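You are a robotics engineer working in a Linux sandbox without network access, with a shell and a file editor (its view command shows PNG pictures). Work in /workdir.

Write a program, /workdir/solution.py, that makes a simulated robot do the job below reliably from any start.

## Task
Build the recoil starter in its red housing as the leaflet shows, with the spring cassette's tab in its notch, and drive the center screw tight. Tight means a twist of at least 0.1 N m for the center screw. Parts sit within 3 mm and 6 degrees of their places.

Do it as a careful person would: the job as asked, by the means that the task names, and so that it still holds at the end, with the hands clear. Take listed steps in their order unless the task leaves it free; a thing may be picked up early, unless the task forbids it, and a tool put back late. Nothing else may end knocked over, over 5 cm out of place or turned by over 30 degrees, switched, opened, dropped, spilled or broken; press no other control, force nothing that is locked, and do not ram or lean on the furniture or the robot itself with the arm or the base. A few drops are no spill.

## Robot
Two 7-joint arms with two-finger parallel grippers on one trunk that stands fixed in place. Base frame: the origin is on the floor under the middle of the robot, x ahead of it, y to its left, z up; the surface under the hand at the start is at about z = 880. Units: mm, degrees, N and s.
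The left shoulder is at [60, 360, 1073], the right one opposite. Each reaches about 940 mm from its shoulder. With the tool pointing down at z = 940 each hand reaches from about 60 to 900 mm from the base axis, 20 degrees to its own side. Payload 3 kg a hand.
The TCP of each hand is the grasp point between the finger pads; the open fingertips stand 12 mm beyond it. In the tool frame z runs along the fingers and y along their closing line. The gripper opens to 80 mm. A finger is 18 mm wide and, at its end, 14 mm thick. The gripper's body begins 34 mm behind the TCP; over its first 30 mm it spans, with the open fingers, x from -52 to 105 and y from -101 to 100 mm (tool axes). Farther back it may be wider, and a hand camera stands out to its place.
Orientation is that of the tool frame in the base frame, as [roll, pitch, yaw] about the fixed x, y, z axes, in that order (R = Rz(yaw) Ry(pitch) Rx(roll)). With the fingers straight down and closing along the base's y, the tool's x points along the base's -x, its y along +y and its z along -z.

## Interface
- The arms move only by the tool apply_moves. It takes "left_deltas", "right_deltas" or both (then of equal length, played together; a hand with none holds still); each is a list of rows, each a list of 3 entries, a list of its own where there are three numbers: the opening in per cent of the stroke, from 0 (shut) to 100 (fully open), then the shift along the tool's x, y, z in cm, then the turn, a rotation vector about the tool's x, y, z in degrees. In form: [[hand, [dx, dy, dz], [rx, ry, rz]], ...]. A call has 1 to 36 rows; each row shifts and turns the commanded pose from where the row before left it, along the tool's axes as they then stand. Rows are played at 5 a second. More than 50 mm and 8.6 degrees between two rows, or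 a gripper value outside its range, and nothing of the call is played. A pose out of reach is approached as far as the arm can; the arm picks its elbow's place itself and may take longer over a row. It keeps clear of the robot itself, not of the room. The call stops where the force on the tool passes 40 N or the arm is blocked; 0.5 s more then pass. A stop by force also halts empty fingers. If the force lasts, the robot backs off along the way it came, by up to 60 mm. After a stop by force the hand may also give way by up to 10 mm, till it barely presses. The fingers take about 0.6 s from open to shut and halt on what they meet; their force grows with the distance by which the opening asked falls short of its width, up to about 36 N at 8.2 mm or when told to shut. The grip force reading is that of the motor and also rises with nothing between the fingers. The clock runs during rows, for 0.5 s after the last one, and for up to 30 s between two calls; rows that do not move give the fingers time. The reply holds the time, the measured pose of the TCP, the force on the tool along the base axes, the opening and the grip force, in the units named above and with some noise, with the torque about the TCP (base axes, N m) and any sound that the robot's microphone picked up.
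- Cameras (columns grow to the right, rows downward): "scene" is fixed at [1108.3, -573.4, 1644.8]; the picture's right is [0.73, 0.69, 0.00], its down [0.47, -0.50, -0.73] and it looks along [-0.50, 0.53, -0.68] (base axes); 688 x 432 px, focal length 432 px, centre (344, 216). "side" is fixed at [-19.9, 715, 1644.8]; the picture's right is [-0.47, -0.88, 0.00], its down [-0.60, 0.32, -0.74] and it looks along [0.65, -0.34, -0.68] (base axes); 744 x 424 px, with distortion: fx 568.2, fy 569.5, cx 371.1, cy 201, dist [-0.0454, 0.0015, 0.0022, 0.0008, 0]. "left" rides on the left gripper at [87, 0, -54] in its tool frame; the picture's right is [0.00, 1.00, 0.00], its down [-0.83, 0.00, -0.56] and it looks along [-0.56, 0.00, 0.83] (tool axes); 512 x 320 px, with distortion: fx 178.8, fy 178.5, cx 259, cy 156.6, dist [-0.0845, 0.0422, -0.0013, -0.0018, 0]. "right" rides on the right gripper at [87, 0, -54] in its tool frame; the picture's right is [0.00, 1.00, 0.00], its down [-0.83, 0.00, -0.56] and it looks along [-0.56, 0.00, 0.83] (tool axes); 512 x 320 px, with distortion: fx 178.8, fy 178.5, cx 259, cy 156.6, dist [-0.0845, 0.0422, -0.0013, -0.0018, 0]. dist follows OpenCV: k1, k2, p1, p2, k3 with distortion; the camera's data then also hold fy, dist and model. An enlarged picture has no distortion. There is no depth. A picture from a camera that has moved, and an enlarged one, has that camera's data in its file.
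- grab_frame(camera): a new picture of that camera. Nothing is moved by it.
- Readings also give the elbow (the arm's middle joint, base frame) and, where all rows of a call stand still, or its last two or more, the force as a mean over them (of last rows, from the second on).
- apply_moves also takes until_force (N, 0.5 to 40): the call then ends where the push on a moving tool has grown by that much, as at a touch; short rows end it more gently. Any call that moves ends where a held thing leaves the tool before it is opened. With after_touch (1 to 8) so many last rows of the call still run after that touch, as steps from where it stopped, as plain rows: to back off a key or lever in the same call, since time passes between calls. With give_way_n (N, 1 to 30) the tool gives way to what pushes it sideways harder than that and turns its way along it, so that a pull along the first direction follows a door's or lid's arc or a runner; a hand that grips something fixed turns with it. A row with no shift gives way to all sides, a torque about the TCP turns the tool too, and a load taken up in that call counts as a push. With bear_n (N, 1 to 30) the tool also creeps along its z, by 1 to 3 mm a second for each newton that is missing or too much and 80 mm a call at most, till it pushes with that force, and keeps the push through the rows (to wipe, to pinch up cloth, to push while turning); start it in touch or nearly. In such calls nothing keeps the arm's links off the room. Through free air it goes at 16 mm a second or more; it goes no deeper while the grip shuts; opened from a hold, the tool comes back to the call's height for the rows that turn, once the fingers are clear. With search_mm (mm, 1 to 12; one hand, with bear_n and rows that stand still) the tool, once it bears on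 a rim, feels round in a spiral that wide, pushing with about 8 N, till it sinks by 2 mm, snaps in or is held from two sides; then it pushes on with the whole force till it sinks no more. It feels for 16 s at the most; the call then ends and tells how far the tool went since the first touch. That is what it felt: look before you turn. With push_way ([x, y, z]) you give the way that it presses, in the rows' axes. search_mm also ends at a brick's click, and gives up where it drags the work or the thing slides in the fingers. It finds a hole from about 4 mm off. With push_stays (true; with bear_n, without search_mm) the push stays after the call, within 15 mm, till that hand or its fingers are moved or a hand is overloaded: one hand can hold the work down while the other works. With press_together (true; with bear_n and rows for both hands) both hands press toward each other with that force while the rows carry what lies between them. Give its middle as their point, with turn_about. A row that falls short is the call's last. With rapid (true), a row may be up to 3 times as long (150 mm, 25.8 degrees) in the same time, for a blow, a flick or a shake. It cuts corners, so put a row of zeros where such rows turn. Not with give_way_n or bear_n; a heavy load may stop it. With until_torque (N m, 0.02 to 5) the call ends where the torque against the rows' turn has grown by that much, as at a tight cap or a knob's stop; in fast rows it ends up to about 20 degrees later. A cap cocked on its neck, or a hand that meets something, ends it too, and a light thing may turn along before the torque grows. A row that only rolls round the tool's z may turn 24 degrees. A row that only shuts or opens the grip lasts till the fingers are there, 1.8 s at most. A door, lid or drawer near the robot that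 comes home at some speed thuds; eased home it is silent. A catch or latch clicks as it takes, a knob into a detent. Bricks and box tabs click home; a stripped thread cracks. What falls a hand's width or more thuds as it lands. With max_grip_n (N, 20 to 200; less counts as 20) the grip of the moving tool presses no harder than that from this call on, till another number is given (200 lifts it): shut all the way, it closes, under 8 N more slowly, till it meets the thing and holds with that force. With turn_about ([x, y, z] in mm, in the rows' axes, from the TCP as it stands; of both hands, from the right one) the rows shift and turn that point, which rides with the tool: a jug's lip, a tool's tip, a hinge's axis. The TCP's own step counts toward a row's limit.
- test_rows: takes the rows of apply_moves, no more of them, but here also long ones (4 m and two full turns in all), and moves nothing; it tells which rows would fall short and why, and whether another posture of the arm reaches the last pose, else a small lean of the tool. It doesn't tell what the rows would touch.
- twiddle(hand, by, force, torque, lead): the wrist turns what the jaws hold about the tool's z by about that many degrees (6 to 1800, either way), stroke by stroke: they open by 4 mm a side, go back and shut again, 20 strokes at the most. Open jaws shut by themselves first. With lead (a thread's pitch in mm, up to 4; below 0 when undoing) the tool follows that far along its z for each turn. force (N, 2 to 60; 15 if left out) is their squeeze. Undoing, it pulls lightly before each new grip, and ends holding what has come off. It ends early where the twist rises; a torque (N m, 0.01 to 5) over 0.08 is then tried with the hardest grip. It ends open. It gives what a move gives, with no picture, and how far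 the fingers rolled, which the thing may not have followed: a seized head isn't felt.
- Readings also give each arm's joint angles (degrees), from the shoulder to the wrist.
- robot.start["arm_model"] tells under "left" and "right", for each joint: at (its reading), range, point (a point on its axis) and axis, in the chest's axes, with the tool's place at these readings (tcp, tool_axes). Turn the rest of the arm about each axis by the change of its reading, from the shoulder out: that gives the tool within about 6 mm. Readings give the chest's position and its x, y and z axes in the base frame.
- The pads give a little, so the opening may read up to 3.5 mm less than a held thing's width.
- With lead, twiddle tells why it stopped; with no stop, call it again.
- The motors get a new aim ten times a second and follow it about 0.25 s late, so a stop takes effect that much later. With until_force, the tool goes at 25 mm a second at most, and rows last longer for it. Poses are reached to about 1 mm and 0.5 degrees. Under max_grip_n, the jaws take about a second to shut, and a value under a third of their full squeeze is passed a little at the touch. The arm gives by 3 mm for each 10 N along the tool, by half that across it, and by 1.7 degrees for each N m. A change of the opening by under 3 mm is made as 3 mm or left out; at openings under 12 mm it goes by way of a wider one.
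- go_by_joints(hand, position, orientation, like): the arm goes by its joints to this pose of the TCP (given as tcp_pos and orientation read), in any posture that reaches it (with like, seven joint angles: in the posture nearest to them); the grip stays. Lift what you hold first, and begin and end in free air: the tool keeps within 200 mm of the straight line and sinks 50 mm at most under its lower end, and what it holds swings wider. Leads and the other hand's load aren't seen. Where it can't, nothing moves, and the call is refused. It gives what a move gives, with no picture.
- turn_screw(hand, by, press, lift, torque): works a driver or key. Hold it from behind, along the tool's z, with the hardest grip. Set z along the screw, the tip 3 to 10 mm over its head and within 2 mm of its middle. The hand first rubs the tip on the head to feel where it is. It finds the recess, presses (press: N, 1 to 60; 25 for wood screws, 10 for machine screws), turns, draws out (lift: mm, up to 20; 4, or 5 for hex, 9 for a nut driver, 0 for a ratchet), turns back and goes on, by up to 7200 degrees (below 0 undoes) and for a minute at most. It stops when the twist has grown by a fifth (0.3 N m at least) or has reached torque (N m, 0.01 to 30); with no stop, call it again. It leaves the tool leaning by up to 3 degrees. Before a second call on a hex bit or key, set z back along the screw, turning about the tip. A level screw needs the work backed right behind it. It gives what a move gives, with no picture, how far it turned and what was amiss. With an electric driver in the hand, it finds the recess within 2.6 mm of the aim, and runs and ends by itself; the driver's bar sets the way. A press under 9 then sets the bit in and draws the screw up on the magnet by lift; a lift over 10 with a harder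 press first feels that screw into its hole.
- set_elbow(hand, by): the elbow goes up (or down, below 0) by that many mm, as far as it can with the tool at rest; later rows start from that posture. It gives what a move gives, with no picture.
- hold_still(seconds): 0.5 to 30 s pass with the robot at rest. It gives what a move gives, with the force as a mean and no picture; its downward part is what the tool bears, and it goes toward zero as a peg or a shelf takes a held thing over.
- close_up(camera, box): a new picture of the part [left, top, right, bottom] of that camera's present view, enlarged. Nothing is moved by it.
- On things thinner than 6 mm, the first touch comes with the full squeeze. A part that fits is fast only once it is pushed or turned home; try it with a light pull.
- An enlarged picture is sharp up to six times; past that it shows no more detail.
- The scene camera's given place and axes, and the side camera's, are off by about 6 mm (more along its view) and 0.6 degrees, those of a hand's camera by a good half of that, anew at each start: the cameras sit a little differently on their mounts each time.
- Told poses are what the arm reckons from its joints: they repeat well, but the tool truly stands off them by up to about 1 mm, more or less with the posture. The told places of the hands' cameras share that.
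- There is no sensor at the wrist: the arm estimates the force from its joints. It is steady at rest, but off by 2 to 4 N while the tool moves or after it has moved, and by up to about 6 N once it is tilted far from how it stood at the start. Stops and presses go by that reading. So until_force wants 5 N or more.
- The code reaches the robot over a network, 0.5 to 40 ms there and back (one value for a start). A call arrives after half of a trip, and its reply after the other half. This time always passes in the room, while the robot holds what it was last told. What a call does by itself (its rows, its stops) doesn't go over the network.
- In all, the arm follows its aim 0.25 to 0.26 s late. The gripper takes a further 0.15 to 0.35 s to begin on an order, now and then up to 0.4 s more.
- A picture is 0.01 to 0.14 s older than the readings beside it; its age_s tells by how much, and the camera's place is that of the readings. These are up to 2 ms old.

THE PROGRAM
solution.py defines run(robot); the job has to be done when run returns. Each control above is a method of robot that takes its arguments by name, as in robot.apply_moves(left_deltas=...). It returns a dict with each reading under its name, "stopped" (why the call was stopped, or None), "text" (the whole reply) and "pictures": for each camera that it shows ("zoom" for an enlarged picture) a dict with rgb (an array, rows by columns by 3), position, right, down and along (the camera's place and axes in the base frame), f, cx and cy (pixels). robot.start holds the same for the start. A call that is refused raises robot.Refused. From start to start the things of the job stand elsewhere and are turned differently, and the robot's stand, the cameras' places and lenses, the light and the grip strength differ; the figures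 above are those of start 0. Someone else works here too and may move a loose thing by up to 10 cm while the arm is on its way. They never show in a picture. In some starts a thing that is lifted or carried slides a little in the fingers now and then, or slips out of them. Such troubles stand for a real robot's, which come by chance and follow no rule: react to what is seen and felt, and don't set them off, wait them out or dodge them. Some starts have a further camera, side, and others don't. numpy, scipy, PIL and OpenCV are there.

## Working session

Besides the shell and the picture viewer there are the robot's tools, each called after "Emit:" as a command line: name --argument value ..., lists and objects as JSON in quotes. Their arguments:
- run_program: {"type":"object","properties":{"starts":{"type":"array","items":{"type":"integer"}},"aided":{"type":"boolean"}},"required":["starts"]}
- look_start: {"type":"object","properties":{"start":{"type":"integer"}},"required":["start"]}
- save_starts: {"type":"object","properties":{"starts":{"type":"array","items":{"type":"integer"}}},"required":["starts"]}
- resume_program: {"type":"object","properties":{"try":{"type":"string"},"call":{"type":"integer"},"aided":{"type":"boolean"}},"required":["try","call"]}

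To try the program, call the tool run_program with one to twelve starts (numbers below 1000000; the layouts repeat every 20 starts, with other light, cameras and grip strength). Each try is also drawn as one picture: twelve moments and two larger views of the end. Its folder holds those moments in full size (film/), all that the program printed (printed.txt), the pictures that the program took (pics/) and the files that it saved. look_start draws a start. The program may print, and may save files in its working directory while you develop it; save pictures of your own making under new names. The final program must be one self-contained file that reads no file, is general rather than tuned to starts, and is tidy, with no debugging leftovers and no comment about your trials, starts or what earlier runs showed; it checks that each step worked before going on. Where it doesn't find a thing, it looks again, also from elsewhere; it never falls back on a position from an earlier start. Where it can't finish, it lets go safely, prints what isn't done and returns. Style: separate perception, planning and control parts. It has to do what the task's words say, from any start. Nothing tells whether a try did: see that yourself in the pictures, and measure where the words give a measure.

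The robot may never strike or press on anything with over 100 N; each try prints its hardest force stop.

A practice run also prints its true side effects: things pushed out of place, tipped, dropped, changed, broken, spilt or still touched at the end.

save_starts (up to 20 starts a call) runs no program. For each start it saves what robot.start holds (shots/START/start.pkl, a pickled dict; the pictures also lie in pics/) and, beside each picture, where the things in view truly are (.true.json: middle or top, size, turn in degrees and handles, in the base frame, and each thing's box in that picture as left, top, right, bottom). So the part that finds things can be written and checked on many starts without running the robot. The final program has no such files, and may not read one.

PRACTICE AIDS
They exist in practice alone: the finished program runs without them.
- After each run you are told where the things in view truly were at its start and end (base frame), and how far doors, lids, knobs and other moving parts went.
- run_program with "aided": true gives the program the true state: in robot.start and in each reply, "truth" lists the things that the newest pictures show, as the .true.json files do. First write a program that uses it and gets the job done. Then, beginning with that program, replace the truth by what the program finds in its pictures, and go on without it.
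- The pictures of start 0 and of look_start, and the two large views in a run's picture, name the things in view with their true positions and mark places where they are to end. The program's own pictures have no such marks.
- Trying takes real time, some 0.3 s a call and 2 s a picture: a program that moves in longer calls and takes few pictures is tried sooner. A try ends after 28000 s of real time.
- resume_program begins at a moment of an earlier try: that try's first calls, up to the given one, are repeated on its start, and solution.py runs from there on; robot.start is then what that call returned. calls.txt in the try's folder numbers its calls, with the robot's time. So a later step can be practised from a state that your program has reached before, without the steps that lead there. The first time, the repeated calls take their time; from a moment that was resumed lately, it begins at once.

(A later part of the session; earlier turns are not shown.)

```bash
cd /workdir && cat dev/src/a_geometry.py dev/src/b_models.py
```

```text
"""Builds the recoil starter in its housing and drives the center screw tight.

The file has five parts: geometry, the models of the parts and of the hand,
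perception, planning and control.  Units are mm, degrees, N and N m; a pose is
a 4 x 4 matrix, in the base frame unless its name says otherwise.
"""
import itertools
from contextlib import suppress
from dataclasses import dataclass, field
from functools import partial

import cv2
import numpy as np
from scipy.spatial.transform import Rotation

# ---------------------------------------------------------------------------
# Geometry
# ---------------------------------------------------------------------------

X, Y, UP = np.eye(3)
inverse = np.linalg.inv


def length(vectors):
    return np.linalg.norm(vectors, axis=-1)


def unit(vectors):
    return vectors / (length(vectors)[..., None] + 1e-12)


def wrapped(angle, middle=0.0):
    """The same angle, within half a turn of the middle."""
    return (angle - middle + 180) % 360 - 180 + middle


def heading(angle):
    """The level unit vector, or vectors, at this azimuth."""
    angle = np.radians(angle)
    return np.stack([np.cos(angle), np.sin(angle), 0 * angle], -1)


def azimuth(vector):
    return np.degrees(np.arctan2(vector[..., 1], vector[..., 0]))


def angle_between(a, b):
    return np.degrees(np.arccos(np.clip(np.sum(unit(a) * unit(b), -1), -1, 1)))


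def pose(position=(0, 0, 0), turn=(0, 0, 0)):
    """The pose, or poses, with this position and rotation vector."""
    position, turn = np.broadcast_arrays(np.asarray(position, float), np.asarray(turn, float))
    result = np.tile(np.eye(4), position.shape[:-1] + (1, 1))
    result[..., :3, :3] = Rotation.from_rotvec(np.radians(turn)).as_matrix()
    result[..., :3, 3] = position
    return result


def spun(angle):
    """A turn, or turns, about z."""
    return pose(turn=np.multiply.outer(angle, UP))


def origin(frame):
    return frame[..., :3, 3]


def axis(frame):
    return frame[..., :3, 2]


def turn_of(frame):
    return Rotation.from_matrix(frame[..., :3, :3]).as_rotvec(degrees=True)


def tilt_of(frame):
    return angle_between(axis(frame), UP)


def placed(frame, points):
    """Points given in a frame, in the frame's parent."""
    return np.asarray(points) @ np.swapaxes(frame[..., :3, :3], -1, -2) + origin(frame)[..., None, :]


def point_in(frame, point):
    return frame[..., :3, :3] @ np.asarray(point, float) + origin(frame)


def shifted(frame, shift):
    return pose(shift) @ frame


def moved_to(frame, position):
    return shifted(frame, np.asarray(position, float) - origin(frame))


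def turned(frame, turn, pivot):
    """The frame after a turn, given in its parent's axes, about the pivot."""
    return pose(pivot, turn) @ shifted(frame, -np.asarray(pivot, float))


def swing(start, end):
    """The shortest rotation vector that takes one direction to another."""
    return unit(np.cross(start, end) + 1e-9 * X) * angle_between(start, end)[..., None]


def levelled(frame, pivot=(0, 0, 0)):
    """The frame set upright about one of its own points."""
    return turned(frame, swing(axis(frame), UP), point_in(frame, pivot))


def difference(a, b):
    """The distance and the angle between two poses."""
    return length(origin(a) - origin(b)), length(turn_of(inverse(a) @ b))


def pointing_down(position, yaw=0.0, lean=0.0):
    """A tool pose; at yaw 0 the camera is on the -x side, and a lean lowers the camera."""
    return pose(position, yaw * UP) @ pose(turn=(180 - lean) * Y)


class Solid:
    """An outline in the xy plane, drawn out along z from low to high."""

    def __init__(self, low, high, centre, reach):
        self.low, self.high, self.centre, self.reach = low, high, np.asarray(centre, float), reach

    def inset(self, xy):
        """How far inside the outline the points lie."""
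        raise NotImplementedError

    def depth(self, points):
        """How far inside the solid the points lie; below 0 outside."""
        z = points[..., 2]
        return np.minimum(self.inset(points[..., :2]), np.minimum(z - self.low, self.high - z))

    def hides(self, points, eye):
        """Which of the points the solid hides from the eye."""
        rays = eye - points
        climb = np.where(np.abs(rays[:, 2]) < 1e-6, 1e-6, rays[:, 2])
        slab = np.sort(([self.low, self.high] - points[:, 2:]) / climb[:, None], axis=1)
        run = length(rays[:, :2]) + 1e-6
        nearest = np.sum((self.centre - points[:, :2]) * rays[:, :2], axis=1) / run ** 2
        enter = np.maximum(np.maximum(slab[:, 0], nearest - self.reach / run), 0)
        leave = np.minimum(np.minimum(slab[:, 1], nearest + self.reach / run), 1)
        shares = np.linspace(enter, leave, 20, axis=1)[..., None]
        return (enter < leave) & (self.depth(points[:, None] + shares * rays[:, None]).max(1) > 0.1)


class Round(Solid):
    """A cylinder, or with a bore a tube."""

    def __init__(self, radius, low, high, bore=0.0, centre=(0, 0)):
        super().__init__(low, high, centre, radius)
        self.radius, self.bore = radius, bore

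    def inset(self, xy):
        away = length(xy - self.centre)
        return np.minimum(self.radius - away, away - self.bore) if self.bore else self.radius - away


class Prism(Solid):
    """A convex prism with its corners in order, either way round."""

    def __init__(self, corners, low, high):
        self.corners = np.array(corners, float)
        centre = self.corners.mean(0)
        super().__init__(low, high, centre, length(self.corners - centre).max())
        sides = np.roll(self.corners, -1, 0) - self.corners
        self.normals = unit(sides[:, ::-1] * [1, -1])
        self.normals *= np.sign(np.sum((self.corners - centre) * self.normals, 1))[:, None]

    def inset(self, xy):
        return np.min(np.sum(self.corners * self.normals, 1) - xy @ self.normals.T, -1)


def box(x, y, z):
    """A prism from its spans along the three axes."""
    return Prism([(x[0], y[0]), (x[1], y[0]), (x[1], y[1]), (x[0], y[1])], *z)


def circle(radius, z, count, faces=(1, 1), centre=(0, 0), arc=(0, 360)):
    """Edge samples on a circle.

    A sample is its point, its tangent and the normals of the two faces that
    meet there.  The faces are given as: outward (1), inward (-1) or no wall
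    (0), and upward (1) or downward (-1).
    """
    outward = heading(arc[0] + (np.arange(count) + 0.5) / count * (arc[1] - arc[0]))
    points = outward * radius + [*centre, z]
    return np.stack([points, np.cross(UP, outward), faces[0] * outward, faces[1] * UP + 0 * outward], 1)


def line(start, end, count, first=UP, second=UP):
    """Edge samples on a straight edge between faces with these normals."""
    start, end = np.array(start, float), np.array(end, float)
    points = start + (np.arange(count)[:, None] + 1) / (count + 1) * (end - start)
    return np.stack(np.broadcast_arrays(points, unit(end - start), first, second), 1)


def outline(prism, z, side, spacing, sides=None):
    """Edge samples round a prism's upper (1) or lower (-1) face."""
    ends = np.roll(prism.corners, -1, 0)
    return np.vstack([line([*prism.corners[k], z], [*ends[k], z],
                           max(1, round(length(ends[k] - prism.corners[k]) / spacing)),
                           [*prism.normals[k], 0], side * UP)
                      for k in sides or range(len(ends))])


def upright(prism, corner, count):
    """Edge samples along one corner of a prism."""
    xy = prism.corners[corner]
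    return line([*xy, prism.low], [*xy, prism.high], count,
                [*prism.normals[corner - 1], 0], [*prism.normals[corner], 0])


class Shape:
    """A rigid thing: its solids, its sharp edges and the cylinders whose flanks show."""

    def __init__(self, solids, edges=(), flanks=()):
        self.solids, self.flanks = solids, flanks
        self.edges = np.vstack([np.zeros((0, 4, 3)), *edges])
        lows = np.min([[*(s.centre - s.reach), s.low] for s in solids], 0)
        highs = np.max([[*(s.centre + s.reach), s.high] for s in solids], 0)
        cloud = np.random.default_rng(0).uniform(lows, highs, (20000, 3))
        depths = self.depth(cloud)
        self.core, self.hull = cloud[depths > 0.5][:30], cloud[(depths > -0.3) & (depths < 0.3)][:500]
        self.middle = (self.hull.min(0) + self.hull.max(0)) / 2
        self.radius = length(self.hull - self.middle).max()

    def depth(self, points):
        return np.max([solid.depth(points) for solid in self.solids], 0)

    def hides(self, points, eye):
        return np.any([solid.hides(points, eye) for solid in self.solids], 0)

    def contours(self, eyes, stride=1):
        """For each eye: points and tangents of all contours, and which of them face it."""
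        edges = self.edges[::stride]
        points, tangents = (np.broadcast_to(edges[:, k], (len(eyes), len(edges), 3)) for k in (0, 1))
        facing = np.maximum(*(eyes @ edges[:, k].T - np.sum(edges[:, 0] * edges[:, k], 1) for k in (2, 3))) > 1
        pieces = [(points, tangents, facing)]
        for solid, count in self.flanks:
            away = eyes[:, :2] - solid.centre
            spread = np.degrees(np.arccos(np.minimum(solid.radius / length(away), 1)))
            heights = np.linspace(solid.low, solid.high, max(1, count // stride) + 2)[1:-1, None] * UP
            for sign in (-1, 1):
                flank = (heading(azimuth(away) + sign * spread) * solid.radius + [*solid.centre, 0])[:, None] + heights
                pieces.append((flank, UP + 0 * flank, (spread[:, None] + 0 * flank[..., 0]) > 60))
        return tuple(np.concatenate(piece, 1) for piece in zip(*pieces))


# ---------------------------------------------------------------------------
# Models of the hand and of the parts
# ---------------------------------------------------------------------------

FINGERTIP = 12.0
FULL_OPENING = 80.0
FINGER_AXES = pose(turn=np.full(3, 120 / np.sqrt(3)))  # has its z along the tool's x


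def finger_shape(opening):
    """Both fingers at an opening, as the hand camera sees them, in FINGER_AXES."""
    solids, edges = [], []
    for side in (-1, 1):
        def at(x, outward, z):
            return side * (opening / 2 + outward), z, x

        for corners in ([(0, -5.3), (0, 9.8), (14.2, 9.8), (14.2, -5.3)], [(8.2, -5.3), (15, -5.3), (36, -34), (20, -34)]):
            solids.append(Prism([at(0, *corner)[:2] for corner in corners], -8.6, 8.6))
        for start, end, count in (((8.7, 9.39, -5.37), (8.7, 9.39, 8), 12),
                                  ((8.7, 14.32, -5.37), (8.7, 14.28, 8), 8),
                                  ((8.7, 2, 9.67), (8.7, 13, 9.89), 10),
                                  ((8.7, 1.5, -5.37), (8.7, 7.5, -5.37), 6),
                                  ((8.7, 8.01, -5.37), (-8.7, 8.01, -5.37), 10),
                                  ((-8.7, 1, -5.39), (-8.7, 7, -5.47), 8)):
            edges.append(line(at(*start), at(*end), count))
    return Shape(solids, edges)


def lattice(*values):
    return np.array(list(itertools.product(*values)), float)


def finger_points(opening):
    """Points all over both fingers, in the tool frame."""
    one = np.vstack([lattice((-8.7, -4.4, 0, 4.4, 8.7), (0, 7, 14), (-5, 0, 5, 10)),
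                     lattice((-7, -3.5, 0, 3.5, 7), (0, 6, 12), (FINGERTIP,)),
                     lattice((-10, 0, 10), (11, 24), (-15,)), lattice((-11, 0, 11), (18, 34), (-28,))]) + Y * opening / 2
    return np.vstack([one, one * [1, -1, 1]])


PALM = Shape([box((-52, 52), (-100, 100), (-95, -34)), box((52, 105), (-30, 30), (-80, -38)), Round(60, -220, -95)])
PALM_POINTS = np.vstack([lattice(np.linspace(-52, 52, 7), np.linspace(-100, 100, 11), (-34,)),
                         lattice((70, 88, 105), (-30, 0, 30), (-40,)),
                         lattice((-55, 0, 55), (-100, -50, 0, 50, 100), (-64,)),
                         lattice((-60, 0, 60), (-60, 0, 60), (-110, -160, -210))])


PULL_HANDLE = heading(60) * 105 + heading(150) * np.linspace(-25, 25, 9)[:, None] + 20 * UP


def housing_shape():
    """The origin is under the post, on the board; the notch faces -x."""
    post = Round(7.9, 5, 47)
    ears = [(angle, heading(angle)[:2] * 81.9) for angle in (0, 120, 240)]
    pull = Prism((heading(60) * [[98], [113], [113], [98]] + heading(150) * [[-35], [-35], [35], [35]])[:, :2], 5, 32)
    solids = [Round(74.9, 0, 5), Round(74.9, 5, 33.9, 71.2), Round(32.5, 5, 8.85, 28.6), post, Round(5, 46, 51.8), pull]
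    edges = [circle(74.9, 33.9, 60), circle(71.2, 33.9, 60, (-1, 1)), circle(4.3, 52.15, 16), circle(3.05, 52.15, 12, (-1, 1)),
             circle(28.56, 8.85, 24, (-1, 1), arc=(-165, 165)), circle(32.5, 8.85, 24, arc=(-165, 165))]
    for angle, centre in ears:
        solids += [Round(9.9, 30, 33.75, centre=centre), Round(3.5, 0, 38, centre=centre)]
        edges.append(circle(9.9, 33.75, 14, centre=centre, arc=(angle - 100, angle + 100)))
    for angle in range(0, 360, 15):
        edges += [line(*(heading(angle + side) * [[41.96], [64.91]] + 5.45 * UP), 2) for side in (-3.24, 3.24)]
        edges += [circle(radius, 5.45, 1, (0, 1), arc=(angle - 1, angle + 1)) for radius in (41.96, 64.91)]
    return Shape(solids, edges, [(post, 8)])


def cassette_shape():
    """The tab points along -x."""
    case, tab = Round(27.9, 0, 9.4, 8.6), box((-37.7, -26), (-4.55, 4.55), (0, 8.8))
    edges = [circle(27.87, 9.7, 40), circle(27.87, 0, 30, (1, -1)), circle(25.16, 10.1, 50, (0, 1)),
             circle(10.07, 10.1, 20, (0, 1)), outline(tab, 8.8, 1, 1.2, (0, 2, 3)), upright(tab, 0, 3), upright(tab, 3, 3)]
    return Shape([case, tab], edges, [(case, 4)])


PAWL_HOLE = np.array([8.16, 18.92])


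def reel_shape():
    ribs = [box(side * np.array(x), side * np.array(y), (22.75, 26.8))
            for side in (-1, 1) for x, y in (((-1, 9.2), (-26.8, -24.6)), ((7, 12), (-13.3, -11.1)))]
    solids = [Round(57.9, 0, 13.3, 8.3), Round(28.9, 13.3, 22.75, 8.3), *ribs]
    edges = [circle(57.9, 13.3, 80), circle(28.9, 22.75, 40), circle(8.32, 22.75, 20, (-1, 1))]
    return Shape(solids, edges + [circle(3.64, 22.75, 20, (-1, 1), side * PAWL_HOLE) for side in (-1, 1)])


def collar_shape():
    tube = Round(11.44, 0, 9.3, 8.59)
    edges = [circle(10.94, 9.67, 32), circle(9.13, 9.67, 28, (-1, 1)), circle(11.44, 0.3, 32, (1, -1)), circle(8.59, 0.3, 24, (-1, -1))]
    return Shape([tube], edges, [(tube, 6)])


def pawl_shape(with_pin):
    """The origin is where the pin leaves the body; the blade points along x."""
    heel, pin = Round(4.6, 0, 9.05), Round(3.5, -6.75, 0)
    blade = Prism([(0, -4.6), (24.95, -4.35), (19, 3.5), (0, 4.6)], 0, 9.05)
    edges = [upright(blade, 1, 6), upright(blade, 2, 4)]
    for z, side in ((0, -1), (9.05, 1)):
        edges += [circle(4.6, z, 10, (1, side), arc=(90, 270)), outline(blade, z, side, 1.9, (0, 1, 2))]
    if with_pin:
        return Shape([heel, blade, pin], edges + [circle(3.5, -6.75, 14, (1, -1))], [(heel, 6), (pin, 6)])
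    return Shape([heel, blade], edges, [(heel, 6)])


def plate_shape():
    hub = Round(12.9, 2.3, 10.6, 3.9)
    edges = [circle(26.9, 2, 60), circle(26.9, 0, 30, (0, -1)), circle(12.9, 10.9, 36), circle(3.95, 10.9, 16, (-1, 1))]
    return Shape([Round(26.9, 0, 2), hub], edges, [(hub, 4)])


def screw_shape(with_shank):
    """The origin is at the tip."""
    head, shank = Round(5.38, 13.7, 17.3), Round(3, 0, 13.7)
    edges = [circle(4.39, 17.8, 24), circle(5.38, 13.7, 24, (1, -1))]
    if with_shank:
        return Shape([head, shank], edges + [circle(3, 0.4, 14, (1, -1))], [(head, 4), (shank, 10)])
    return Shape([head], edges, [(head, 4)])


def driver_shape():
    """The origin is at the tip; z runs up the shaft."""
    flanks = [(Round(2.9, 4, 14.7), 10), (Round(2.7, 14.7, 100), 16), (Round(12.5, 106, 124), 8),
              (Round(15.3, 138, 146), 2), (Round(16.1, 156, 194), 14)]
    solids = [Round(2.4, 0.8, 100), Round(11.8, 101, 205), Round(15.3, 140, 200)]
    edges = [circle(1, 0.6, 6, (1, -1)), circle(2.6, 14.75, 8, (1, 0)), circle(12.1, 125.6, 20, (1, 0)), circle(15.9, 191.3, 24, (1, 0))]
    return Shape(solids, edges, flanks)


# The board that the housing is pegged to, with its rack and the screwdriver's rails, in the housing's frame.
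JOB_BOARD = Shape([box((-112, 112), (-345, 345), (-9, 0)), box((-16, 16), (-265, -135), (0, 13)),
                   box((-94, -91), (-207, -138), (0, 4.5)), box((-57, -54), (-207, -138), (0, 4.5))])
# Tall things may stand beyond its ends.
BESIDE_BOARD = Shape([box((-200, 200), span, (20, 400)) for span in ((405, 600), (-600, -405))])


# Colours are judged against the fingers' white, by the logarithms of red over
# green, of green over blue and of green itself.

def red(redness, yellowness, lightness):
    return redness > 0.45


def green(redness, yellowness, lightness):
    return (redness < -0.15) & (yellowness > 0.12)


def yellow(redness, yellowness, lightness):
    return (yellowness > 0.27 + 1.05 * redness) & (redness > -0.06) & (redness < 0.5)


def grey(redness, yellowness, lightness):
    return (np.abs(redness) < 0.13) & (np.abs(yellowness) < 0.16)


def black(redness, yellowness, lightness):
    return grey(redness, yellowness, lightness) & (lightness < -0.55)


def silver(redness, yellowness, lightness):
    return grey(redness, yellowness, lightness) & (lightness > -0.6)


def ivory(redness, yellowness, lightness):
    return (redness > -0.03) & (redness < 0.16) & (yellowness > -0.02) & (yellowness < 0.22) & (lightness > -0.75)


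def steel_blue(redness, yellowness, lightness):
    return (redness < 0.02) & (redness > -0.2) & (yellowness < -0.03)


def handle_colours(*tones):
    return green(*tones) | grey(*tones)


@dataclass
class Jaw:
    """A way to pinch a part.

    It has the point between the pads, the closing direction (None: any across
    the part's axis), the width, and how far the tool may lean from the axis.
    """
    point: tuple
    direction: tuple
    width: float
    lean: float = 180


@dataclass(eq=False)
class Part:
    """A kind of thing, and what the program knows about it."""
    name: str
    shape: Shape
    colour: object
    period: float        # it is the same after this turn about z; 0 if it is round
    rests: list          # its own directions that may point up when it lies about
    jaws: list = ()
    entry: float = 0     # how far it slides in its fit until it is seated
    standing: Shape = None  # what shows of it when it stands upright, if that needs a hole
    mark: tuple = None   # colour, middle and radius of the patch by which it is spotted from afar

    def __post_init__(self):
        self.mark = self.mark or (self.colour, self.shape.middle, self.shape.radius)

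    def at_rest(self, frame):
        """What shows of the part when it rests in this pose."""
        return self.standing if self.standing and tilt_of(frame) < 10 else self.shape


HOUSING = Part('housing', housing_shape(), red, 360, [UP], mark=(red, (0, 0, 20), 75))
CASSETTE = Part('spring cassette', cassette_shape(), steel_blue, 360, [UP], [Jaw((0, 0, 8), None, 56)], 47,
                mark=(steel_blue, (0, 0, 10), 25))
REEL = Part('rope reel', reel_shape(), black, 180, [UP], [Jaw((0, 0, 20.5), None, 57.8)], 37)
COLLAR = Part('friction collar', collar_shape(), ivory, 0, [UP, X],
              [Jaw((0, 0, 8), None, 22.9), Jaw((10, 0, 4.8), UP, 9.6)], 14)
PAWL = Part('pawl', pawl_shape(True), yellow, 360, [UP, Y, -Y, -UP],
            [Jaw((10.2, -2.1, 7), heading(-10), 30, 30), Jaw((14, 0, 4.5), UP, 9.1), Jaw((0, 0, -4.5), None, 7)], 8,
            pawl_shape(False), mark=(yellow, (9, 0, 4), 10))
PLATE = Part('friction plate', plate_shape(), yellow, 0, [UP, -UP],
             [Jaw((0, 0, 9), None, 25.8), Jaw((0, 0, 1), None, 53.8)], 4)
SCREW = Part('center screw', screw_shape(True), silver, 0, [UP, X + 0.17 * UP, -UP],
             [Jaw((0, 0, 16), None, 10.8), Jaw((0, 0, 4), None, 6)], 8, screw_shape(False), mark=(silver, (0, 0, 15), 6))
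DRIVER = Part('screwdriver', driver_shape(), handle_colours, 0, [X + 0.05 * UP], [Jaw((0, 0, 168), None, 32.5)],
              mark=(green, (0, 0, 113), 12))

DRIVING_JAW = Jaw((0, 0, 168), None, 32.5, 50)

PLATE_TOP = 10.9
HEAD_UNDERSIDE, HEAD_TOP = 13.7, 17.8
PITCH = 1.0
```

```bash
cd /workdir && cat dev/src/d_plan.py
```

```text
# ---------------------------------------------------------------------------
# Planning: what is where, and which poses the hands take
# ---------------------------------------------------------------------------

TABLE_HEIGHT = 880.0
LOOKOUT_HEIGHT = 170.0   # of the TCP over the board, for searching
CLEAR_HEIGHT = 80.0      # over the board, an empty hand passes all of the kit
SIDE_ROOM = 280.0        # a looking hand keeps within this to either side of the housing, and so over the board
APPROACH = 28.0          # from this far off a grasp gets its last look
STAND_OFF = 110.0        # from this far off a hand goes straight to the other one
SPARE = 12.0             # the open fingers are this much wider than what they take
STROKE = 96.0            # the driver's turn at one go
TIGHT = 0.35             # the twist that the screw is seen to bear in the end
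LEANS = [*range(-180, -30, 10), *range(-30, 30, 5), *range(30, 180, 10)]
PAD_SPOTS = lattice((0, -3, 3, -6, 6), (2.5, 4, 5.5, 8))  # off the pad's middle line, and back from its tip


@dataclass(eq=False)
class Item:
    """One thing on the bench: its seat on another thing, and where it was last seen."""
    part: Part
    base: 'Item' = None
    seat: np.ndarray = None
    pose: np.ndarray = None
    seated: bool = False
    whereabouts: np.ndarray = None  # where to begin searching when it is not at its pose
    refused: list = field(default_factory=list)  # tool poses from which it could not be taken

    @property
    def middle(self):
        return point_in(self.pose, self.part.shape.middle)

    def goal(self, like, exact=False):
        """Its seated pose; of equivalent ones, the one nearest to the given pose.

        The exact one is where it would be if its base sat just right, too.
        """
        base = self.base
        goal = (base.goal(base.pose) if exact and base.base else base.pose) @ self.seat
        spin = azimuth((inverse(goal) @ levelled(like))[:3, 0])
        period = self.part.period
        return goal @ spun(round(spin / period) * period if period else spin)

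    def sits(self):
        if self.base is None:
            return True
        goal = self.goal(self.pose)
        away = length(self.middle - point_in(goal, self.part.shape.middle))
        return away < 2 and difference(goal, self.pose)[1] < 4 and self.base.sits()


class Bench:
    """The things of the job, in the leaflet's order."""

    def __init__(self):
        self.housing = Item(HOUSING, seated=True)
        self.cassette = Item(CASSETTE, self.housing, pose(5 * UP))
        self.reel = Item(REEL, self.housing, pose(15 * UP))
        self.collar = Item(COLLAR, self.housing, pose(38 * UP))
        self.pawls = [Item(PAWL, self.reel, spun(spin) @ pose([*-PAWL_HOLE, 22.75])) for spin in (0, 180)]
        self.plate = Item(PLATE, self.housing, pose(48 * UP))
        self.screw = Item(SCREW, self.plate, pose(3 * UP))
        self.driver = Item(DRIVER)
        self.steps = [self.cassette, self.reel, self.collar, *self.pawls, self.plate, self.screw]
        self.items = [self.housing, *self.steps, self.driver]

    @property
    def level(self):
        """The height of the board."""
        return TABLE_HEIGHT if self.housing.pose is None else origin(self.housing.pose)[2]

    @property
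    def top(self):
        """The height of what is built so far."""
        return max((origin(item.pose)[2] + item.part.shape.hull[:, 2].max() for item in self.items
                    if item.seated and item.pose is not None), default=self.level + CLEAR_HEIGHT)

    @property
    def thread_left(self):
        """The gap between the screw's head and the plate."""
        return max(0.0, origin(self.screw.pose)[2] + HEAD_UNDERSIDE - origin(self.plate.pose)[2] - PLATE_TOP)

    def share_out_pawls(self):
        """The pawl nearer to the housing goes in first."""
        poses = sorted((pawl.pose for pawl in self.pawls),
                       key=lambda frame: np.inf if frame is None else difference(frame, self.housing.pose)[0])
        for pawl, frame in zip(self.pawls, poses):
            pawl.pose = frame

    def besides(self, *left_out):
        """The shapes and poses of the known things, but for these."""
        return [(item.part.shape, item.pose) for item in self.items if item.pose is not None and item not in left_out]

    def update_assembly(self, item, frame):
        """Takes a new pose of one seated thing; the others shift with it."""
        shift = origin(frame) - origin(item.pose)
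        for other in self.items:
            if other.seated:
                other.pose = shifted(other.pose, shift)
        item.pose = frame


class Reach:
    """What one arm can reach, from the robot's own model of it."""

    def __init__(self, start, side):
        model = start['arm_model'][side]
        joints, pointing = np.array(model['point']), np.array(model['tool_axes'])[2]
        wrist = joints[4] - model['tcp']
        self.shoulder = np.array(start['chest position']) + joints[0] @ np.array(start['chest axes'])
        self.side = np.sign(joints[0][1])
        self.span = length(joints[3] - joints[0]) + length(joints[4] - joints[3])
        self.wrist_back, self.wrist_aside = abs(wrist @ pointing), length(np.cross(wrist, pointing))
        self.sense = np.sign(np.dot(model['axis'][6], pointing))
        self.limits = model['range'][6]

    def _flange(self, position, pointing):
        """From the shoulder to the back of the hand, and its direction across the hand."""
        arm = position - self.wrist_back * pointing - self.shoulder
        return arm, unit(arm - np.sum(arm * pointing, -1, keepdims=True) * pointing)

    def margin(self, tools):
        """How much farther the arm could stretch."""
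        arm, outward = self._flange(origin(tools), axis(tools))
        return self.span - length(arm - self.wrist_aside * outward)

    def twist(self, tools):
        """About what the last joint reads."""
        outward = self._flange(origin(tools), axis(tools))[1]
        across = np.einsum('...i,...ij->...j', outward, tools[..., :3, :3]) * [-1, 1, 0]
        return wrapped(self.sense * azimuth(across), np.mean(self.limits))

    def tool(self, position, pointing, twist):
        outward = self._flange(position, pointing)[1]
        x = -heading(self.sense * twist)[:2] @ [outward, np.cross(pointing, outward)]
        frame = pose(position)
        frame[:3, :3] = np.column_stack([x, np.cross(pointing, x), pointing])
        return frame

    def strain(self, tools, rise=0.0):
        """A cost of holding the tool so and of rising from there; infinite out of reach."""
        margin = np.minimum(self.margin(tools), self.margin(shifted(tools, rise * UP)))
        twist = self.twist(tools)
        cost = (np.maximum(14 - margin, 0) / 8) ** 2 + (twist / 130) ** 2
        return np.where((margin > 2) & (twist > self.limits[0] + 2) & (twist < self.limits[1] - 2), cost, np.inf)

    def within(self, tool):
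        """The tool pose, drawn toward the shoulder until it is in reach."""
        while self.margin(tool) < 3:
            tool = shifted(tool, unit(self.shoulder - origin(tool)) * [2, 2, 0])
        return tool

    def viewpoint(self, point, height, aside=0.0):
        """A tool pose at this height from which the camera sees the point clear of the fingers."""
        yaw = azimuth(point - self.shoulder)
        position = np.array([*point[:2], height]) + heading(yaw + 90) * aside
        return self.within(pointing_down(position, yaw - aside / 3))

    def route(self, start, end, floor, load=np.zeros((0, 3))):
        """Poses from start to end on which the hand and its load stay above the floor and the wrist unwinds."""
        points = np.vstack([finger_points(FULL_OPENING), PALM_POINTS, load])
        twists = self.twist(start), self.twist(end)
        count = int(max(difference(start, end)[0] / 60, abs(twists[1] - twists[0]) / 24, angle_between(axis(start), axis(end)) / 12)) + 1
        route = []
        for share in np.linspace(0, 1, count + 1):
            position, pointing, twist = ((1 - share) * a + share * b for a, b in
                                         ((origin(start), origin(end)), (axis(start), axis(end)), twists))
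            tool = self.tool(position, unit(pointing), twist)
            route.append(self.within(shifted(tool, max(0, floor - placed(tool, points)[:, 2].min()) * UP)))
        return route + [end]


def clearance(tools, points, things, floor):
    """For each tool pose, how far its points stay from the things and from the floor; 10 at most."""
    world = placed(tools, points)
    gaps = np.minimum(world[..., 2] - floor, 10)
    for shape, frame in things:
        near = length(world - point_in(frame, shape.middle)) < shape.radius + 10
        gaps[near] = np.minimum(gaps[near], -shape.depth(placed(inverse(frame), world[near])))
    return gaps.min(-1, initial=10)


def lowest(shape, frame):
    return placed(frame, shape.hull)[:, 2].min()


def crowding(first, second, widths):
    """For pairs of grasps on one part, a cost of the hands being so near each other; infinite if they touch."""
    costs = 0
    for relative, (own, other) in ((inverse(first) @ second, widths), (inverse(second) @ first, widths[::-1])):
        hand = [(PALM, np.eye(4)), (finger_shape(own), FINGER_AXES)]
        fingers = clearance(relative, np.vstack([finger_points(other), finger_points(other + SPARE)]), hand, -np.inf)
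        palm = clearance(relative, PALM_POINTS, hand, -np.inf)
        costs += np.where((fingers > 1) & (palm > 6), (np.maximum(4 - fingers, 0) / 1.4) ** 2, np.inf)
    return costs


class Grasps:
    """All grasps by one jaw of a part: tool poses in the part's frame, by closing direction and kind."""

    def __init__(self, part, jaw):
        self.width = jaw.width
        closings = heading(np.arange(0, 360, 15)) if jaw.direction is None else np.outer((1, -1), jaw.direction)
        pointing = X if abs(closings[0, 2]) > 0.9 else -UP
        square = pose(np.tile(jaw.point, (len(closings), 1)))
        square[:, :3, :3] = np.stack(np.broadcast_arrays(np.cross(closings, pointing), closings, pointing), -1)
        kinds = np.array([(lean, *spot) for lean in LEANS if abs(lean) <= jaw.lean for spot in PAD_SPOTS])
        lean, offset, depth = kinds.T
        self.tools = square[:, None] @ pose(turn=np.outer(lean, Y)) @ pose(np.outer(offset, X) + np.outer(depth - FINGERTIP, UP))
        self.costs = np.tile(((8 - depth) / 3.5) ** 2 + (offset / 3.5) ** 2, (len(closings), 1))
        self.itself = [(part.shape, np.eye(4))]

    def cost_at(self, reach, frame, things, floor, spare, rise, steepest):
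        """A cost for each grasp with the part in this pose; infinite where it cannot be done."""
        tools = frame @ self.tools
        tilts = angle_between(axis(tools), -UP)
        costs = np.where(tilts <= steepest, self.costs + (tilts / 12) ** 2 + reach.strain(tools, rise), np.inf)
        open_ = np.isfinite(costs)
        tools = tools[open_]
        palm = np.minimum(clearance(tools, PALM_POINTS, things, floor), clearance(self.tools[open_], PALM_POINTS, self.itself, -np.inf))
        fingers = np.minimum(clearance(tools, finger_points(self.width + spare), things, floor),
                             clearance(self.tools[open_], finger_points(self.width + 6), self.itself, -np.inf))
        fingers = np.minimum(fingers, clearance(tools, finger_points(self.width), things, floor))
        overhang = placed(tools, PALM_POINTS)[..., 0].max(-1, initial=-np.inf) - origin(tools)[:, 0]
        cramped = (np.maximum(3 - fingers, 0) / 1.4) ** 2 + ((10 - palm) / 4) ** 2 + (np.maximum(overhang - 60, 0) / 50) ** 2
        costs[open_] += np.where((fingers > 0.2) & (palm > 4), cramped, np.inf)
        return costs


@dataclass
class Transfer:
    """How a part gets from where it is to a goal: by which arm, held how, and let go in which pose."""
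    side: str
    grasp: np.ndarray
    width: float
    goal: np.ndarray
    cost: float
    onward: 'Transfer' = None  # how the other hand goes on with it from that goal


def cheapest(options):
    return min((option for option in options if np.isfinite(option.cost)), key=lambda option: option.cost, default=None)


class Planner:
    def __init__(self, start, bench):
        self.bench = bench
        self.reach = {side: Reach(start, side) for side in ('left', 'right')}

    def nearer_arm(self, point):
        return min(self.reach, key=lambda side: length(point - self.reach[side].shoulder))

    def beyond(self, point, room):
        """By how much the point lies farther to the left, or below 0 to the right, than this from the housing."""
        aside = point[1] - (0 if self.bench.housing.pose is None else origin(self.bench.housing.pose)[1])
        return aside - np.clip(aside, -room, room)

    def in_reach(self, point):
        return (point[0] > 300 and abs(self.beyond(point, SIDE_ROOM)) < 170
                and any(reach.margin(pointing_down(point)) > 0 for reach in self.reach.values()))

    @property
    def straight_ahead(self):
        return np.mean([reach.shoulder + 0.9 * reach.span * X for reach in self.reach.values()], 0)

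    def parking(self, side):
        reach = self.reach[side]
        return pointing_down([reach.shoulder[0] + 470, reach.shoulder[1] - reach.side * 50, self.bench.level + 200])

    def lookouts(self, centre):
        """Places over which to search, from the centre outward, as far as an arm gets."""
        spots = np.array([*centre[:2], self.bench.level]) + lattice((0, -150, -300), (0, -190, 190, -380, 380, -570, 570), (0,))
        spots = [spot for spot in spots if spot[0] > 350 and abs(self.beyond(spot, SIDE_ROOM)) < 130]
        return sorted(spots, key=lambda spot: length((spot - centre)[:2]))

    def obstacles(self, item):
        return self.bench.besides(item) + [(shape, levelled(self.bench.housing.pose)) for shape in (JOB_BOARD, BESIDE_BOARD)]

    def floor_under(self, item, frame):
        return min(self.bench.level, lowest(item.part.at_rest(frame), frame))

    def taking(self, item, grasps, side):
        """The costs of taking the item from where it lies."""
        things = self.obstacles(item)
        costs = grasps.cost_at(self.reach[side], item.pose, things, self.floor_under(item, item.pose), SPARE, APPROACH + 25, 48)
        for tool in item.refused:
            distance, angle = difference(tool, (item.pose @ grasps.tools).reshape(-1, 4, 4))
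            costs += 6 * np.exp(-(distance / 4) ** 2 - (angle / 25) ** 2).reshape(costs.shape)
        return costs

    def leaving(self, item, grasps, side, goal, steepest):
        """The costs of leaving the item at the goal; a round part may be spun, and the spins are given too."""
        rise = max(self.bench.top + 8 - lowest(item.part.shape, goal), 15)
        costs = grasps.cost_at(self.reach[side], goal, self.obstacles(item), self.bench.level, 5, rise, steepest)
        spins = np.zeros(costs.shape)
        if item.part.period == 0:
            spins = (costs.argmin(0) - np.arange(len(costs))[:, None]) * 360 / len(costs)
            costs = np.broadcast_to(costs.min(0), costs.shape)
        return costs, spins

    def transfer(self, item, goal, steepest=30):
        """The best way for one hand to bring the item to the goal, if there is one."""
        options = []
        for jaw, side in itertools.product(item.part.jaws, self.reach):
            grasps = Grasps(item.part, jaw)
            costs = self.taking(item, grasps, side)
            if np.isfinite(costs).any():
                leaving, spins = self.leaving(item, grasps, side, goal, steepest)
                costs = costs + leaving
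                best = np.unravel_index(costs.argmin(), costs.shape)
                options.append(Transfer(side, grasps.tools[best], jaw.width, goal @ spun(spins[best]), costs[best]))
        return cheapest(options)

    def meeting(self, grasps):
        """The best pose for a part that both hands hold by these grasps, before the board, and its cost."""
        across = swing(axis(grasps['right']) - axis(grasps['left']), Y)
        frames = pose(origin(self.bench.housing.pose) * [1, 0, 0] - 225 * X, np.outer(np.arange(0, 360, 10), Y)) @ pose(turn=across)
        depths = np.min([placed(frames @ grasp, PALM_POINTS)[..., 2].min(1) for grasp in grasps.values()], 0)
        frames = shifted(frames, np.outer(self.bench.level + 30 - np.minimum(depths, -30), UP))
        costs = -depths / 50
        for side, grasp in grasps.items():
            reach, tools = self.reach[side], frames @ grasp
            costs += reach.strain(tools) + (angle_between(axis(tools), -UP) / 40) ** 2
            costs += ((reach.twist(tools) - np.mean(reach.limits)) / 110) ** 6
        return frames[costs.argmin()], costs.min()

    def relay(self, item, goal):
        """The best way for one hand to take the item and pass it to the other, if there is one."""
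        options, all_grasps = [], [Grasps(item.part, jaw) for jaw in item.part.jaws]
        for giver, taker in itertools.permutations(self.reach):
            takings = [(grasps, self.taking(item, grasps, giver)) for grasps in all_grasps]
            leavings = [(grasps, *self.leaving(item, grasps, taker, goal, 30)) for grasps in all_grasps]
            for (first, taking), (second, leaving, spins) in itertools.product(takings, leavings):
                can, may = np.isfinite(taking), np.isfinite(leaving)
                gives, takes, spins = first.tools[can], second.tools[may], spins[may]
                costs = np.where(axis(gives) @ axis(takes).T < -0.25, taking[can][:, None] + leaving[may], np.inf)
                pairs = np.argsort(costs, axis=None)[:min(4000, np.isfinite(costs).sum())]
                i, k = np.divmod(pairs, max(len(takes), 1))
                costs = costs[i, k] + crowding(gives[i], takes[k], (first.width, second.width))
                for best in np.argsort(costs)[:min(40, np.isfinite(costs).sum())]:
                    give, take = gives[i[best]], takes[k[best]]
                    frame, cost = self.meeting({giver: give, taker: take})
                    options.append(Transfer(giver, give, first.width, frame, cost + costs[best],
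                                            Transfer(taker, take, second.width, goal @ spun(spins[k[best]]), 0)))
        return cheapest(options)

    def delivery(self, item):
        """How the item gets to its seat: by one hand if that is easy, else from hand to hand."""
        goal = item.goal(item.pose)
        direct = self.transfer(item, goal)
        return direct if direct and direct.cost < 35 else self.relay(item, goal) or direct

    def over_screw(self, side):
        """The upright tool pose whose fingertips go round the screw's head."""
        head = point_in(self.bench.screw.pose, (HEAD_UNDERSIDE + 1.3) * UP)
        return pointing_down(head + FINGERTIP * UP, azimuth(head - self.reach[side].shoulder))

    def driving(self):
        """The best way to take the driver and stand it on the screw, at the start of a stroke."""
        head, options = point_in(self.bench.screw.pose, HEAD_TOP * UP), []
        grasps = Grasps(DRIVER, DRIVING_JAW)
        for side, reach in self.reach.items():
            costs = self.taking(self.bench.driver, grasps, side)
            grasp = grasps.tools[np.unravel_index(costs.argmin(), costs.shape)]
            yaw = azimuth(head - reach.shoulder) - 15 * reach.side + STROKE / 2
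            goal = pose(head) @ spun(yaw - azimuth(axis(grasp)))
            strain = reach.strain(goal @ spun([0, -STROKE]) @ grasp, 20).sum()
            options.append(Transfer(side, grasp, DRIVING_JAW.width, goal, costs.min() + strain))
        return cheapest(options)

    def side_views(self, side, point):
        """Two tool poses from which a hand sees a point that the other hand stands over."""
        reach = self.reach[side]
        bearings = azimuth(reach.shoulder - point) - reach.side * np.array([15, 52])
        return [reach.within(pointing_down(point + heading(bearing) * away + 80 * UP, bearing + 180, 12))
                for bearing, away in zip(bearings, (160, 190))]
```

```bash
cd /workdir && sed -n 1,330p dev/src/e_control.py
```

```text
# ---------------------------------------------------------------------------
# Control: the arms, and the steps of the job
# ---------------------------------------------------------------------------

ATTEMPTS = 6
LIKELY = 0.3     # a wide view's likeness that is worth a closer look
CERTAIN = 0.5    # the support at which a fitted pose is believed
DISTINCT = 0.66  # the same for a small part, which has many look-alikes
FAINT = 0.35     # below this support, a thing is not where it was expected
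ASIDES = (-55, 55)
PECKS = np.vstack([np.zeros(3), 0.7 * heading(np.array([0, 120, 240])), 1.3 * heading(np.array([60, 180, 300]))])


class Setback(Exception):
    """Something went wrong that another attempt may mend."""


class Unfinished(Exception):
    """The job cannot go on."""


class Body:
    """The robot, with the newest of each of its readings."""

    def __init__(self, robot):
        self.robot, self.readings = robot, dict(robot.start)

    def call(self, control, **arguments):
        try:
            reply = getattr(self.robot, control)(**arguments)
        except self.robot.Refused as refusal:
            raise Setback(f'{control} was refused: {refusal}') from refusal
        self.readings.update(reply)
        return reply


@dataclass
class Hold:
    """What a hand holds: its pose in the tool frame, the opening on it, and where it came from."""
    item: Item
    frame: np.ndarray
    opening: float
    source: np.ndarray


class Arm:
    """One arm with its gripper and its camera."""

    def __init__(self, body, side):
        self.body, self.side = body, side
        self.lens = body.robot.start['pictures'][side]
        self.told_mount = inverse(self.pose) @ camera_pose(self.lens)
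        self.mount, self.white = self.told_mount, None
        self.aim, self.gap, self.hold = self.pose, self.opening, None

    def reading(self, name):
        return self.body.readings[f'{self.side}_{name}']

    @property
    def pose(self):
        turn = Rotation.from_euler('xyz', self.reading('orientation'), degrees=True)
        return pose(self.reading('tcp_pos'), turn.as_rotvec(degrees=True))

    @property
    def opening(self):
        return self.reading('opening')

    def row(self, shift=(0, 0, 0), turn=(0, 0, 0)):
        return [float(min(100, 100 * self.gap / FULL_OPENING)), [float(v) / 10 for v in shift], [float(v) for v in turn]]

    def play(self, rows, **options):
        """Plays rows and tells why they stopped, if they did; a lost load is a setback."""
        reply = self.body.call('apply_moves', **{f'{self.side}_deltas': rows}, **options)
        stopped = reply['stopped']
        if stopped or 'out of reach' in reply['text'] or 'bear_n' in options:
            self.aim = self.pose
        if self.hold and (self.opening < self.hold.opening - 4 or 'left the tool' in (stopped or '')):
            item, self.hold = self.hold.item, None
            item.pose = None
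            item.whereabouts = origin(self.pose)
            raise Setback(f'the {item.part.name} slipped out of the fingers')
        return stopped

    def move(self, *tools, step=40.0, swing=8.0, **options):
        """Goes through these tool poses in straight lines; the step and the swing are per row."""
        legs = []
        for start, end in zip((self.aim, *tools), tools):
            shift, turn = origin(end) - origin(start), turn_of(inverse(start) @ end)
            count = int(max(length(shift) / step, length(turn) / swing)) + 1
            legs += [shifted(start @ pose(turn=turn * share), shift * share) for share in np.arange(1, count + 1) / count]
        for first in range(0, len(legs), 36):
            chunk = legs[first:first + 36]
            steps = [inverse(start) @ end for start, end in zip([self.aim, *chunk], chunk)]
            self.aim = chunk[-1]
            stopped = self.play([self.row(origin(change), turn_of(change)) for change in steps], **options)
            if stopped:
                return stopped
        return None

    def shift(self, offset, **options):
        return self.move(shifted(self.aim, offset), **options)

    def settle(self, tool, point=FINGERTIP * UP):
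        """Goes to a pose and works off the error at one point of the tool.

        Each correction comes with a small rise, which frees the joints' friction.
        """
        self.move(tool, step=12)
        for _ in range(5):
            miss, turn = point_in(tool, point) - point_in(self.pose, point), turn_of(tool @ inverse(self.pose))
            if length(miss[:2]) < 0.25 and abs(miss[2]) < 0.6 and length(turn) < 0.6:
                break
            better = shifted(turned(self.aim, 0.7 * turn * (length(turn) > 0.3), point_in(self.aim, point)), 0.7 * miss)
            self.move(shifted(better, 3 * UP), better)
        if difference(self.pose, tool)[0] > 3:
            raise Setback(f'the {self.side} hand did not get to its place')
        self.aim = tool

    def grip(self, gap):
        """Opens or shuts the fingers and waits till they stand still."""
        self.gap = gap
        for _ in range(4):
            before = self.opening
            self.play([self.row()] * 3)
            if abs(self.opening - before) < 0.3 or abs(self.opening - gap) < 1:
                break

    def pause(self):
        """Stands still for a moment, and so notices a lost load."""
        self.play([self.row()])

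    def release(self, gap):
        self.hold = None
        self.grip(gap)

    def twiddle(self, turns, lead):
        """Turns what stands between the fingers; tells whether it became too hard."""
        reply = self.body.call('twiddle', hand=self.side, by=float(360 * turns), lead=lead, force=15)
        self.aim, self.gap = self.pose, self.opening
        return 'too hard' in reply['text']

    @property
    def torque(self):
        """The twist on the hand about the vertical."""
        return self.reading('moment')[2]

    def picture(self, point, radius):
        """An enlarged picture of what is round a point."""
        local = point_in(inverse(self.pose @ self.mount), point)
        flat = np.clip(local[:2] / max(local[2], 20), -1.3, 1.3)
        k1, k2 = self.lens.get('dist', (0, 0))[:2]
        centre = [self.lens['cx'], self.lens['cy']] + self.lens['f'] * flat * (1 + k1 * flat @ flat + k2 * (flat @ flat) ** 2)
        size = np.array(self.lens['rgb'].shape[1::-1])
        half = size / 2 * np.clip(2 * radius * self.lens['f'] * np.hypot(1, flat[1]) / max(local[2], 20) / size[1], 1 / 6, 1)
        centre = np.clip(centre, half, size - half)
        box = [int(round(value)) for value in (*(centre - half), *(centre + half))]
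        return self.body.call('close_up', camera=self.side, box=box)['pictures']['zoom']

    @property
    def fingers(self):
        """The fingers, as things that block a view."""
        return [(finger_shape(self.opening), self.pose @ FINGER_AXES)]

    def view(self, point, radius):
        picture = self.picture(point, radius)
        return View(picture, camera_pose(picture) @ inverse(self.told_mount) @ self.mount, self.white, self.fingers)

    def calibrate(self):
        """Learns from the fingers how the camera sits; tells whether they showed well."""
        pictures, openings = [], []
        for gap, sides in ((76, (-44, 44)), (18, (0,))):
            self.grip(gap)
            pictures += [self.picture(point_in(self.pose, (0, side, 2)), 16.5) for side in sides]
            openings += [self.opening] * len(sides)
        self.mount, self.white, support = calibrate(pictures, openings, self.told_mount)
        self.gap = FULL_OPENING
        return support > CERTAIN


class Crew:
    """Both arms, on routes over the kit and out of each other's way."""

    def __init__(self, robot):
        self.body, self.bench = Body(robot), Bench()
        self.planner = Planner(robot.start, self.bench)
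        self.arms = {side: Arm(self.body, side) for side in self.planner.reach}

    def reach(self, arm):
        return self.planner.reach[arm.side]

    def other(self, arm):
        return next(other for other in self.arms.values() if other is not arm)

    def nearer(self, point):
        return self.arms[self.planner.nearer_arm(point)]

    def travel(self, arm, tool, alone=True):
        """Rises, crosses over to a tool pose and sinks to it."""
        if alone:
            self.park(self.other(arm))
        load = placed(arm.hold.frame, arm.hold.item.part.shape.hull) if arm.hold else np.zeros((0, 3))
        route = self.reach(arm).route(arm.aim, tool, self.bench.top + 10, load)
        pace = {'step': 25, 'swing': 5} if arm.hold else {}
        for leg, options in ((route[:1], {'step': 15}), (route[1:-1], pace), (route[-1:], {'step': 10})):
            if difference(arm.aim, leg[-1])[0] + difference(arm.aim, leg[-1])[1] > 1.5 and arm.move(*leg, **options):
                raise Setback(f'the {arm.side} hand met something on its way')

    def park(self, arm):
        place = self.planner.parking(arm.side)
        if difference(arm.aim, place)[0] > 30:
            self.travel(arm, place, alone=False)


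class Scout:
    """Moves the cameras about, and keeps the bench's poses up to date."""

    def __init__(self, crew):
        self.crew, self.bench, self.planner = crew, crew.bench, crew.planner

    def calibrate(self):
        for arm in self.crew.arms.values():
            for yaw, lean in ((0, -30), (40, -10), (-40, -10)):
                self.crew.travel(arm, pointing_down(origin(self.planner.parking(arm.side)), yaw, lean), alone=False)
                if arm.calibrate():
                    break

    def views(self, arm, point, radii, height=CLEAR_HEIGHT + FINGERTIP, asides=ASIDES):
        """Views of a point, of each radius, from each side."""
        views = []
        for aside in np.subtract(asides, self.planner.beyond(point, SIDE_ROOM - np.ptp(asides) / 2)):
            self.crew.travel(arm, self.crew.reach(arm).viewpoint(point, self.bench.level + height, aside))
            views += [arm.view(point, radius) for radius in radii]
        return views

    def overview(self, spot):
        return self.views(self.crew.nearer(spot), spot, [130], LOOKOUT_HEIGHT, [0])[0]

    def examine(self, item, frame):
        """Has a close look at what seems to be the item in this pose; tells whether it is."""
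        part, middle = item.part, point_in(frame, item.part.shape.middle)
        views = self.views(self.crew.nearer(middle), middle, [min(part.shape.radius + 15, 115)])
        found = identify(part, views, frame, self.bench.besides(item))
        if found.support < (CERTAIN if part.shape.radius > 20 else DISTINCT):
            return False
        item.pose = oriented_housing(views, found.pose) if part is HOUSING else found.pose
        return True

    def pick_out(self, item, views):
        """Examines what looks most like the item in these wide views; tells whether it was found."""
        guesses = [pair for view in views for pair in guess(item.part, view, self.bench.level, self.bench.besides(item))
                   if pair[1] > LIKELY and self.planner.in_reach(origin(pair[0]))]
        return any(self.examine(item, frame) for frame, _ in sorted(guesses, key=lambda pair: -pair[1])[:6])

    def search(self, item, spots):
        """Looks over these spots until the item is found."""
        item.pose = None
        if not any(self.pick_out(item, [self.overview(spot)]) for spot in spots):
            raise Unfinished(f'the {item.part.name} is nowhere to be seen')

    def locate(self, item):
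        """Finds the item where it was last seen, or else round about."""
        if item.pose is not None:
            item.whereabouts = item.middle
            if self.examine(item, item.pose):
                return
        self.search(item, self.planner.lookouts(origin(self.bench.housing.pose) if item.whereabouts is None else item.whereabouts))

    def survey(self):
        """Finds the housing, and then what lies beside it, from large to small."""
        picture = self.crew.body.robot.start['pictures']['scene']
        hints = guess(HOUSING, View(picture, camera_pose(picture), np.full(3, 200)), TABLE_HEIGHT, [])
        spots = [origin(frame) for frame, _ in hints if self.planner.in_reach(origin(frame))]
        self.search(self.bench.housing, spots[:2] + self.planner.lookouts(self.planner.straight_ahead))
        views = [self.overview(origin(self.bench.housing.pose) + side * 200 * Y) for side in (1, -1)]
        for item in sorted(self.bench.items[1:], key=lambda item: -item.part.shape.radius):
            self.pick_out(item, views)
        self.bench.share_out_pawls()

    def refit_base(self, item, views, frame):
        """Measures what the item sits on or is to sit on, with the item in this pose."""
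        base, others = item.base, [*self.bench.besides(item.base, item), (item.part.shape, frame)]
        found = track(base.part.shape, views, levelled(base.pose), others, (1.5, 1.5, 0.3, 1.5 * bool(base.part.period)))
        if found.support > FAINT:
            self.bench.update_assembly(base, found.pose)

    def inspect(self, item):
        """Measures an item that was put on its seat, and what it sits on; tells whether it showed there."""
        part, housing, views = item.part, self.bench.housing, []
        for aside in ASIDES:
            pair = self.views(self.crew.nearer(item.middle), item.middle, (part.shape.radius + 10, 88), asides=[aside])
            align(pair, HOUSING.shape, housing.pose, self.bench.besides(housing))
            views += pair
        if item.base is not housing:
            self.refit_base(item, views, item.pose)
        others = self.bench.besides(item)
        found = track(part.at_rest(item.pose), views, item.pose, others, (1.5, 2, 2, 3 * bool(part.period)))
        found = respun(part, views, found, others)
        item.pose = found.pose
        return found.support > CERTAIN

    def measure_held(self, arm, views, slack):
        item = arm.hold.item
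        found = track(item.part.shape, views, arm.pose @ arm.hold.frame, self.bench.besides(item), slack)
        if found.support > FAINT:
            arm.hold.frame = inverse(arm.pose) @ found.pose

    def measure_fit(self, arm):
        """With an item held over its seat, measures both."""
        item = arm.hold.item
        frame = arm.pose @ arm.hold.frame
        views = [arm.view(origin(frame), max(item.part.shape.radius + 8, 22)),
                 arm.view(item.base.middle * [1, 1, 0] + origin(item.goal(frame)) * UP, min(item.base.part.shape.radius + 5, 85))]
        self.measure_held(arm, views, (1.2, 1, 2, 2 * (item.part.period > 0)))
        self.refit_base(item, views, arm.pose @ arm.hold.frame)

    def measure_bit(self, arm):
        """With the other hand's camera, measures the held driver's tip against the screw's head."""
        helper, plate, screw = self.crew.other(arm), self.bench.plate, self.bench.screw
        frame, views = arm.pose @ arm.hold.frame, []
        for tool in self.planner.side_views(helper.side, screw.middle):
            self.crew.travel(helper, tool, alone=False)
            views.append(helper.view(origin(frame) + 8 * UP, 38))
            align(views[-1:], PLATE.shape, plate.pose, [(SCREW.standing, screw.pose)])
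            align(views[-1:], SCREW.standing, screw.pose, [], 0.3)
        bit = track(DRIVER.shape, views, frame, [], (4, 2, 1.5, 0))
        if bit.support < FAINT:
            raise Setback('the bit does not show over the screw')
        pads = point_in(frame, DRIVING_JAW.point)
```

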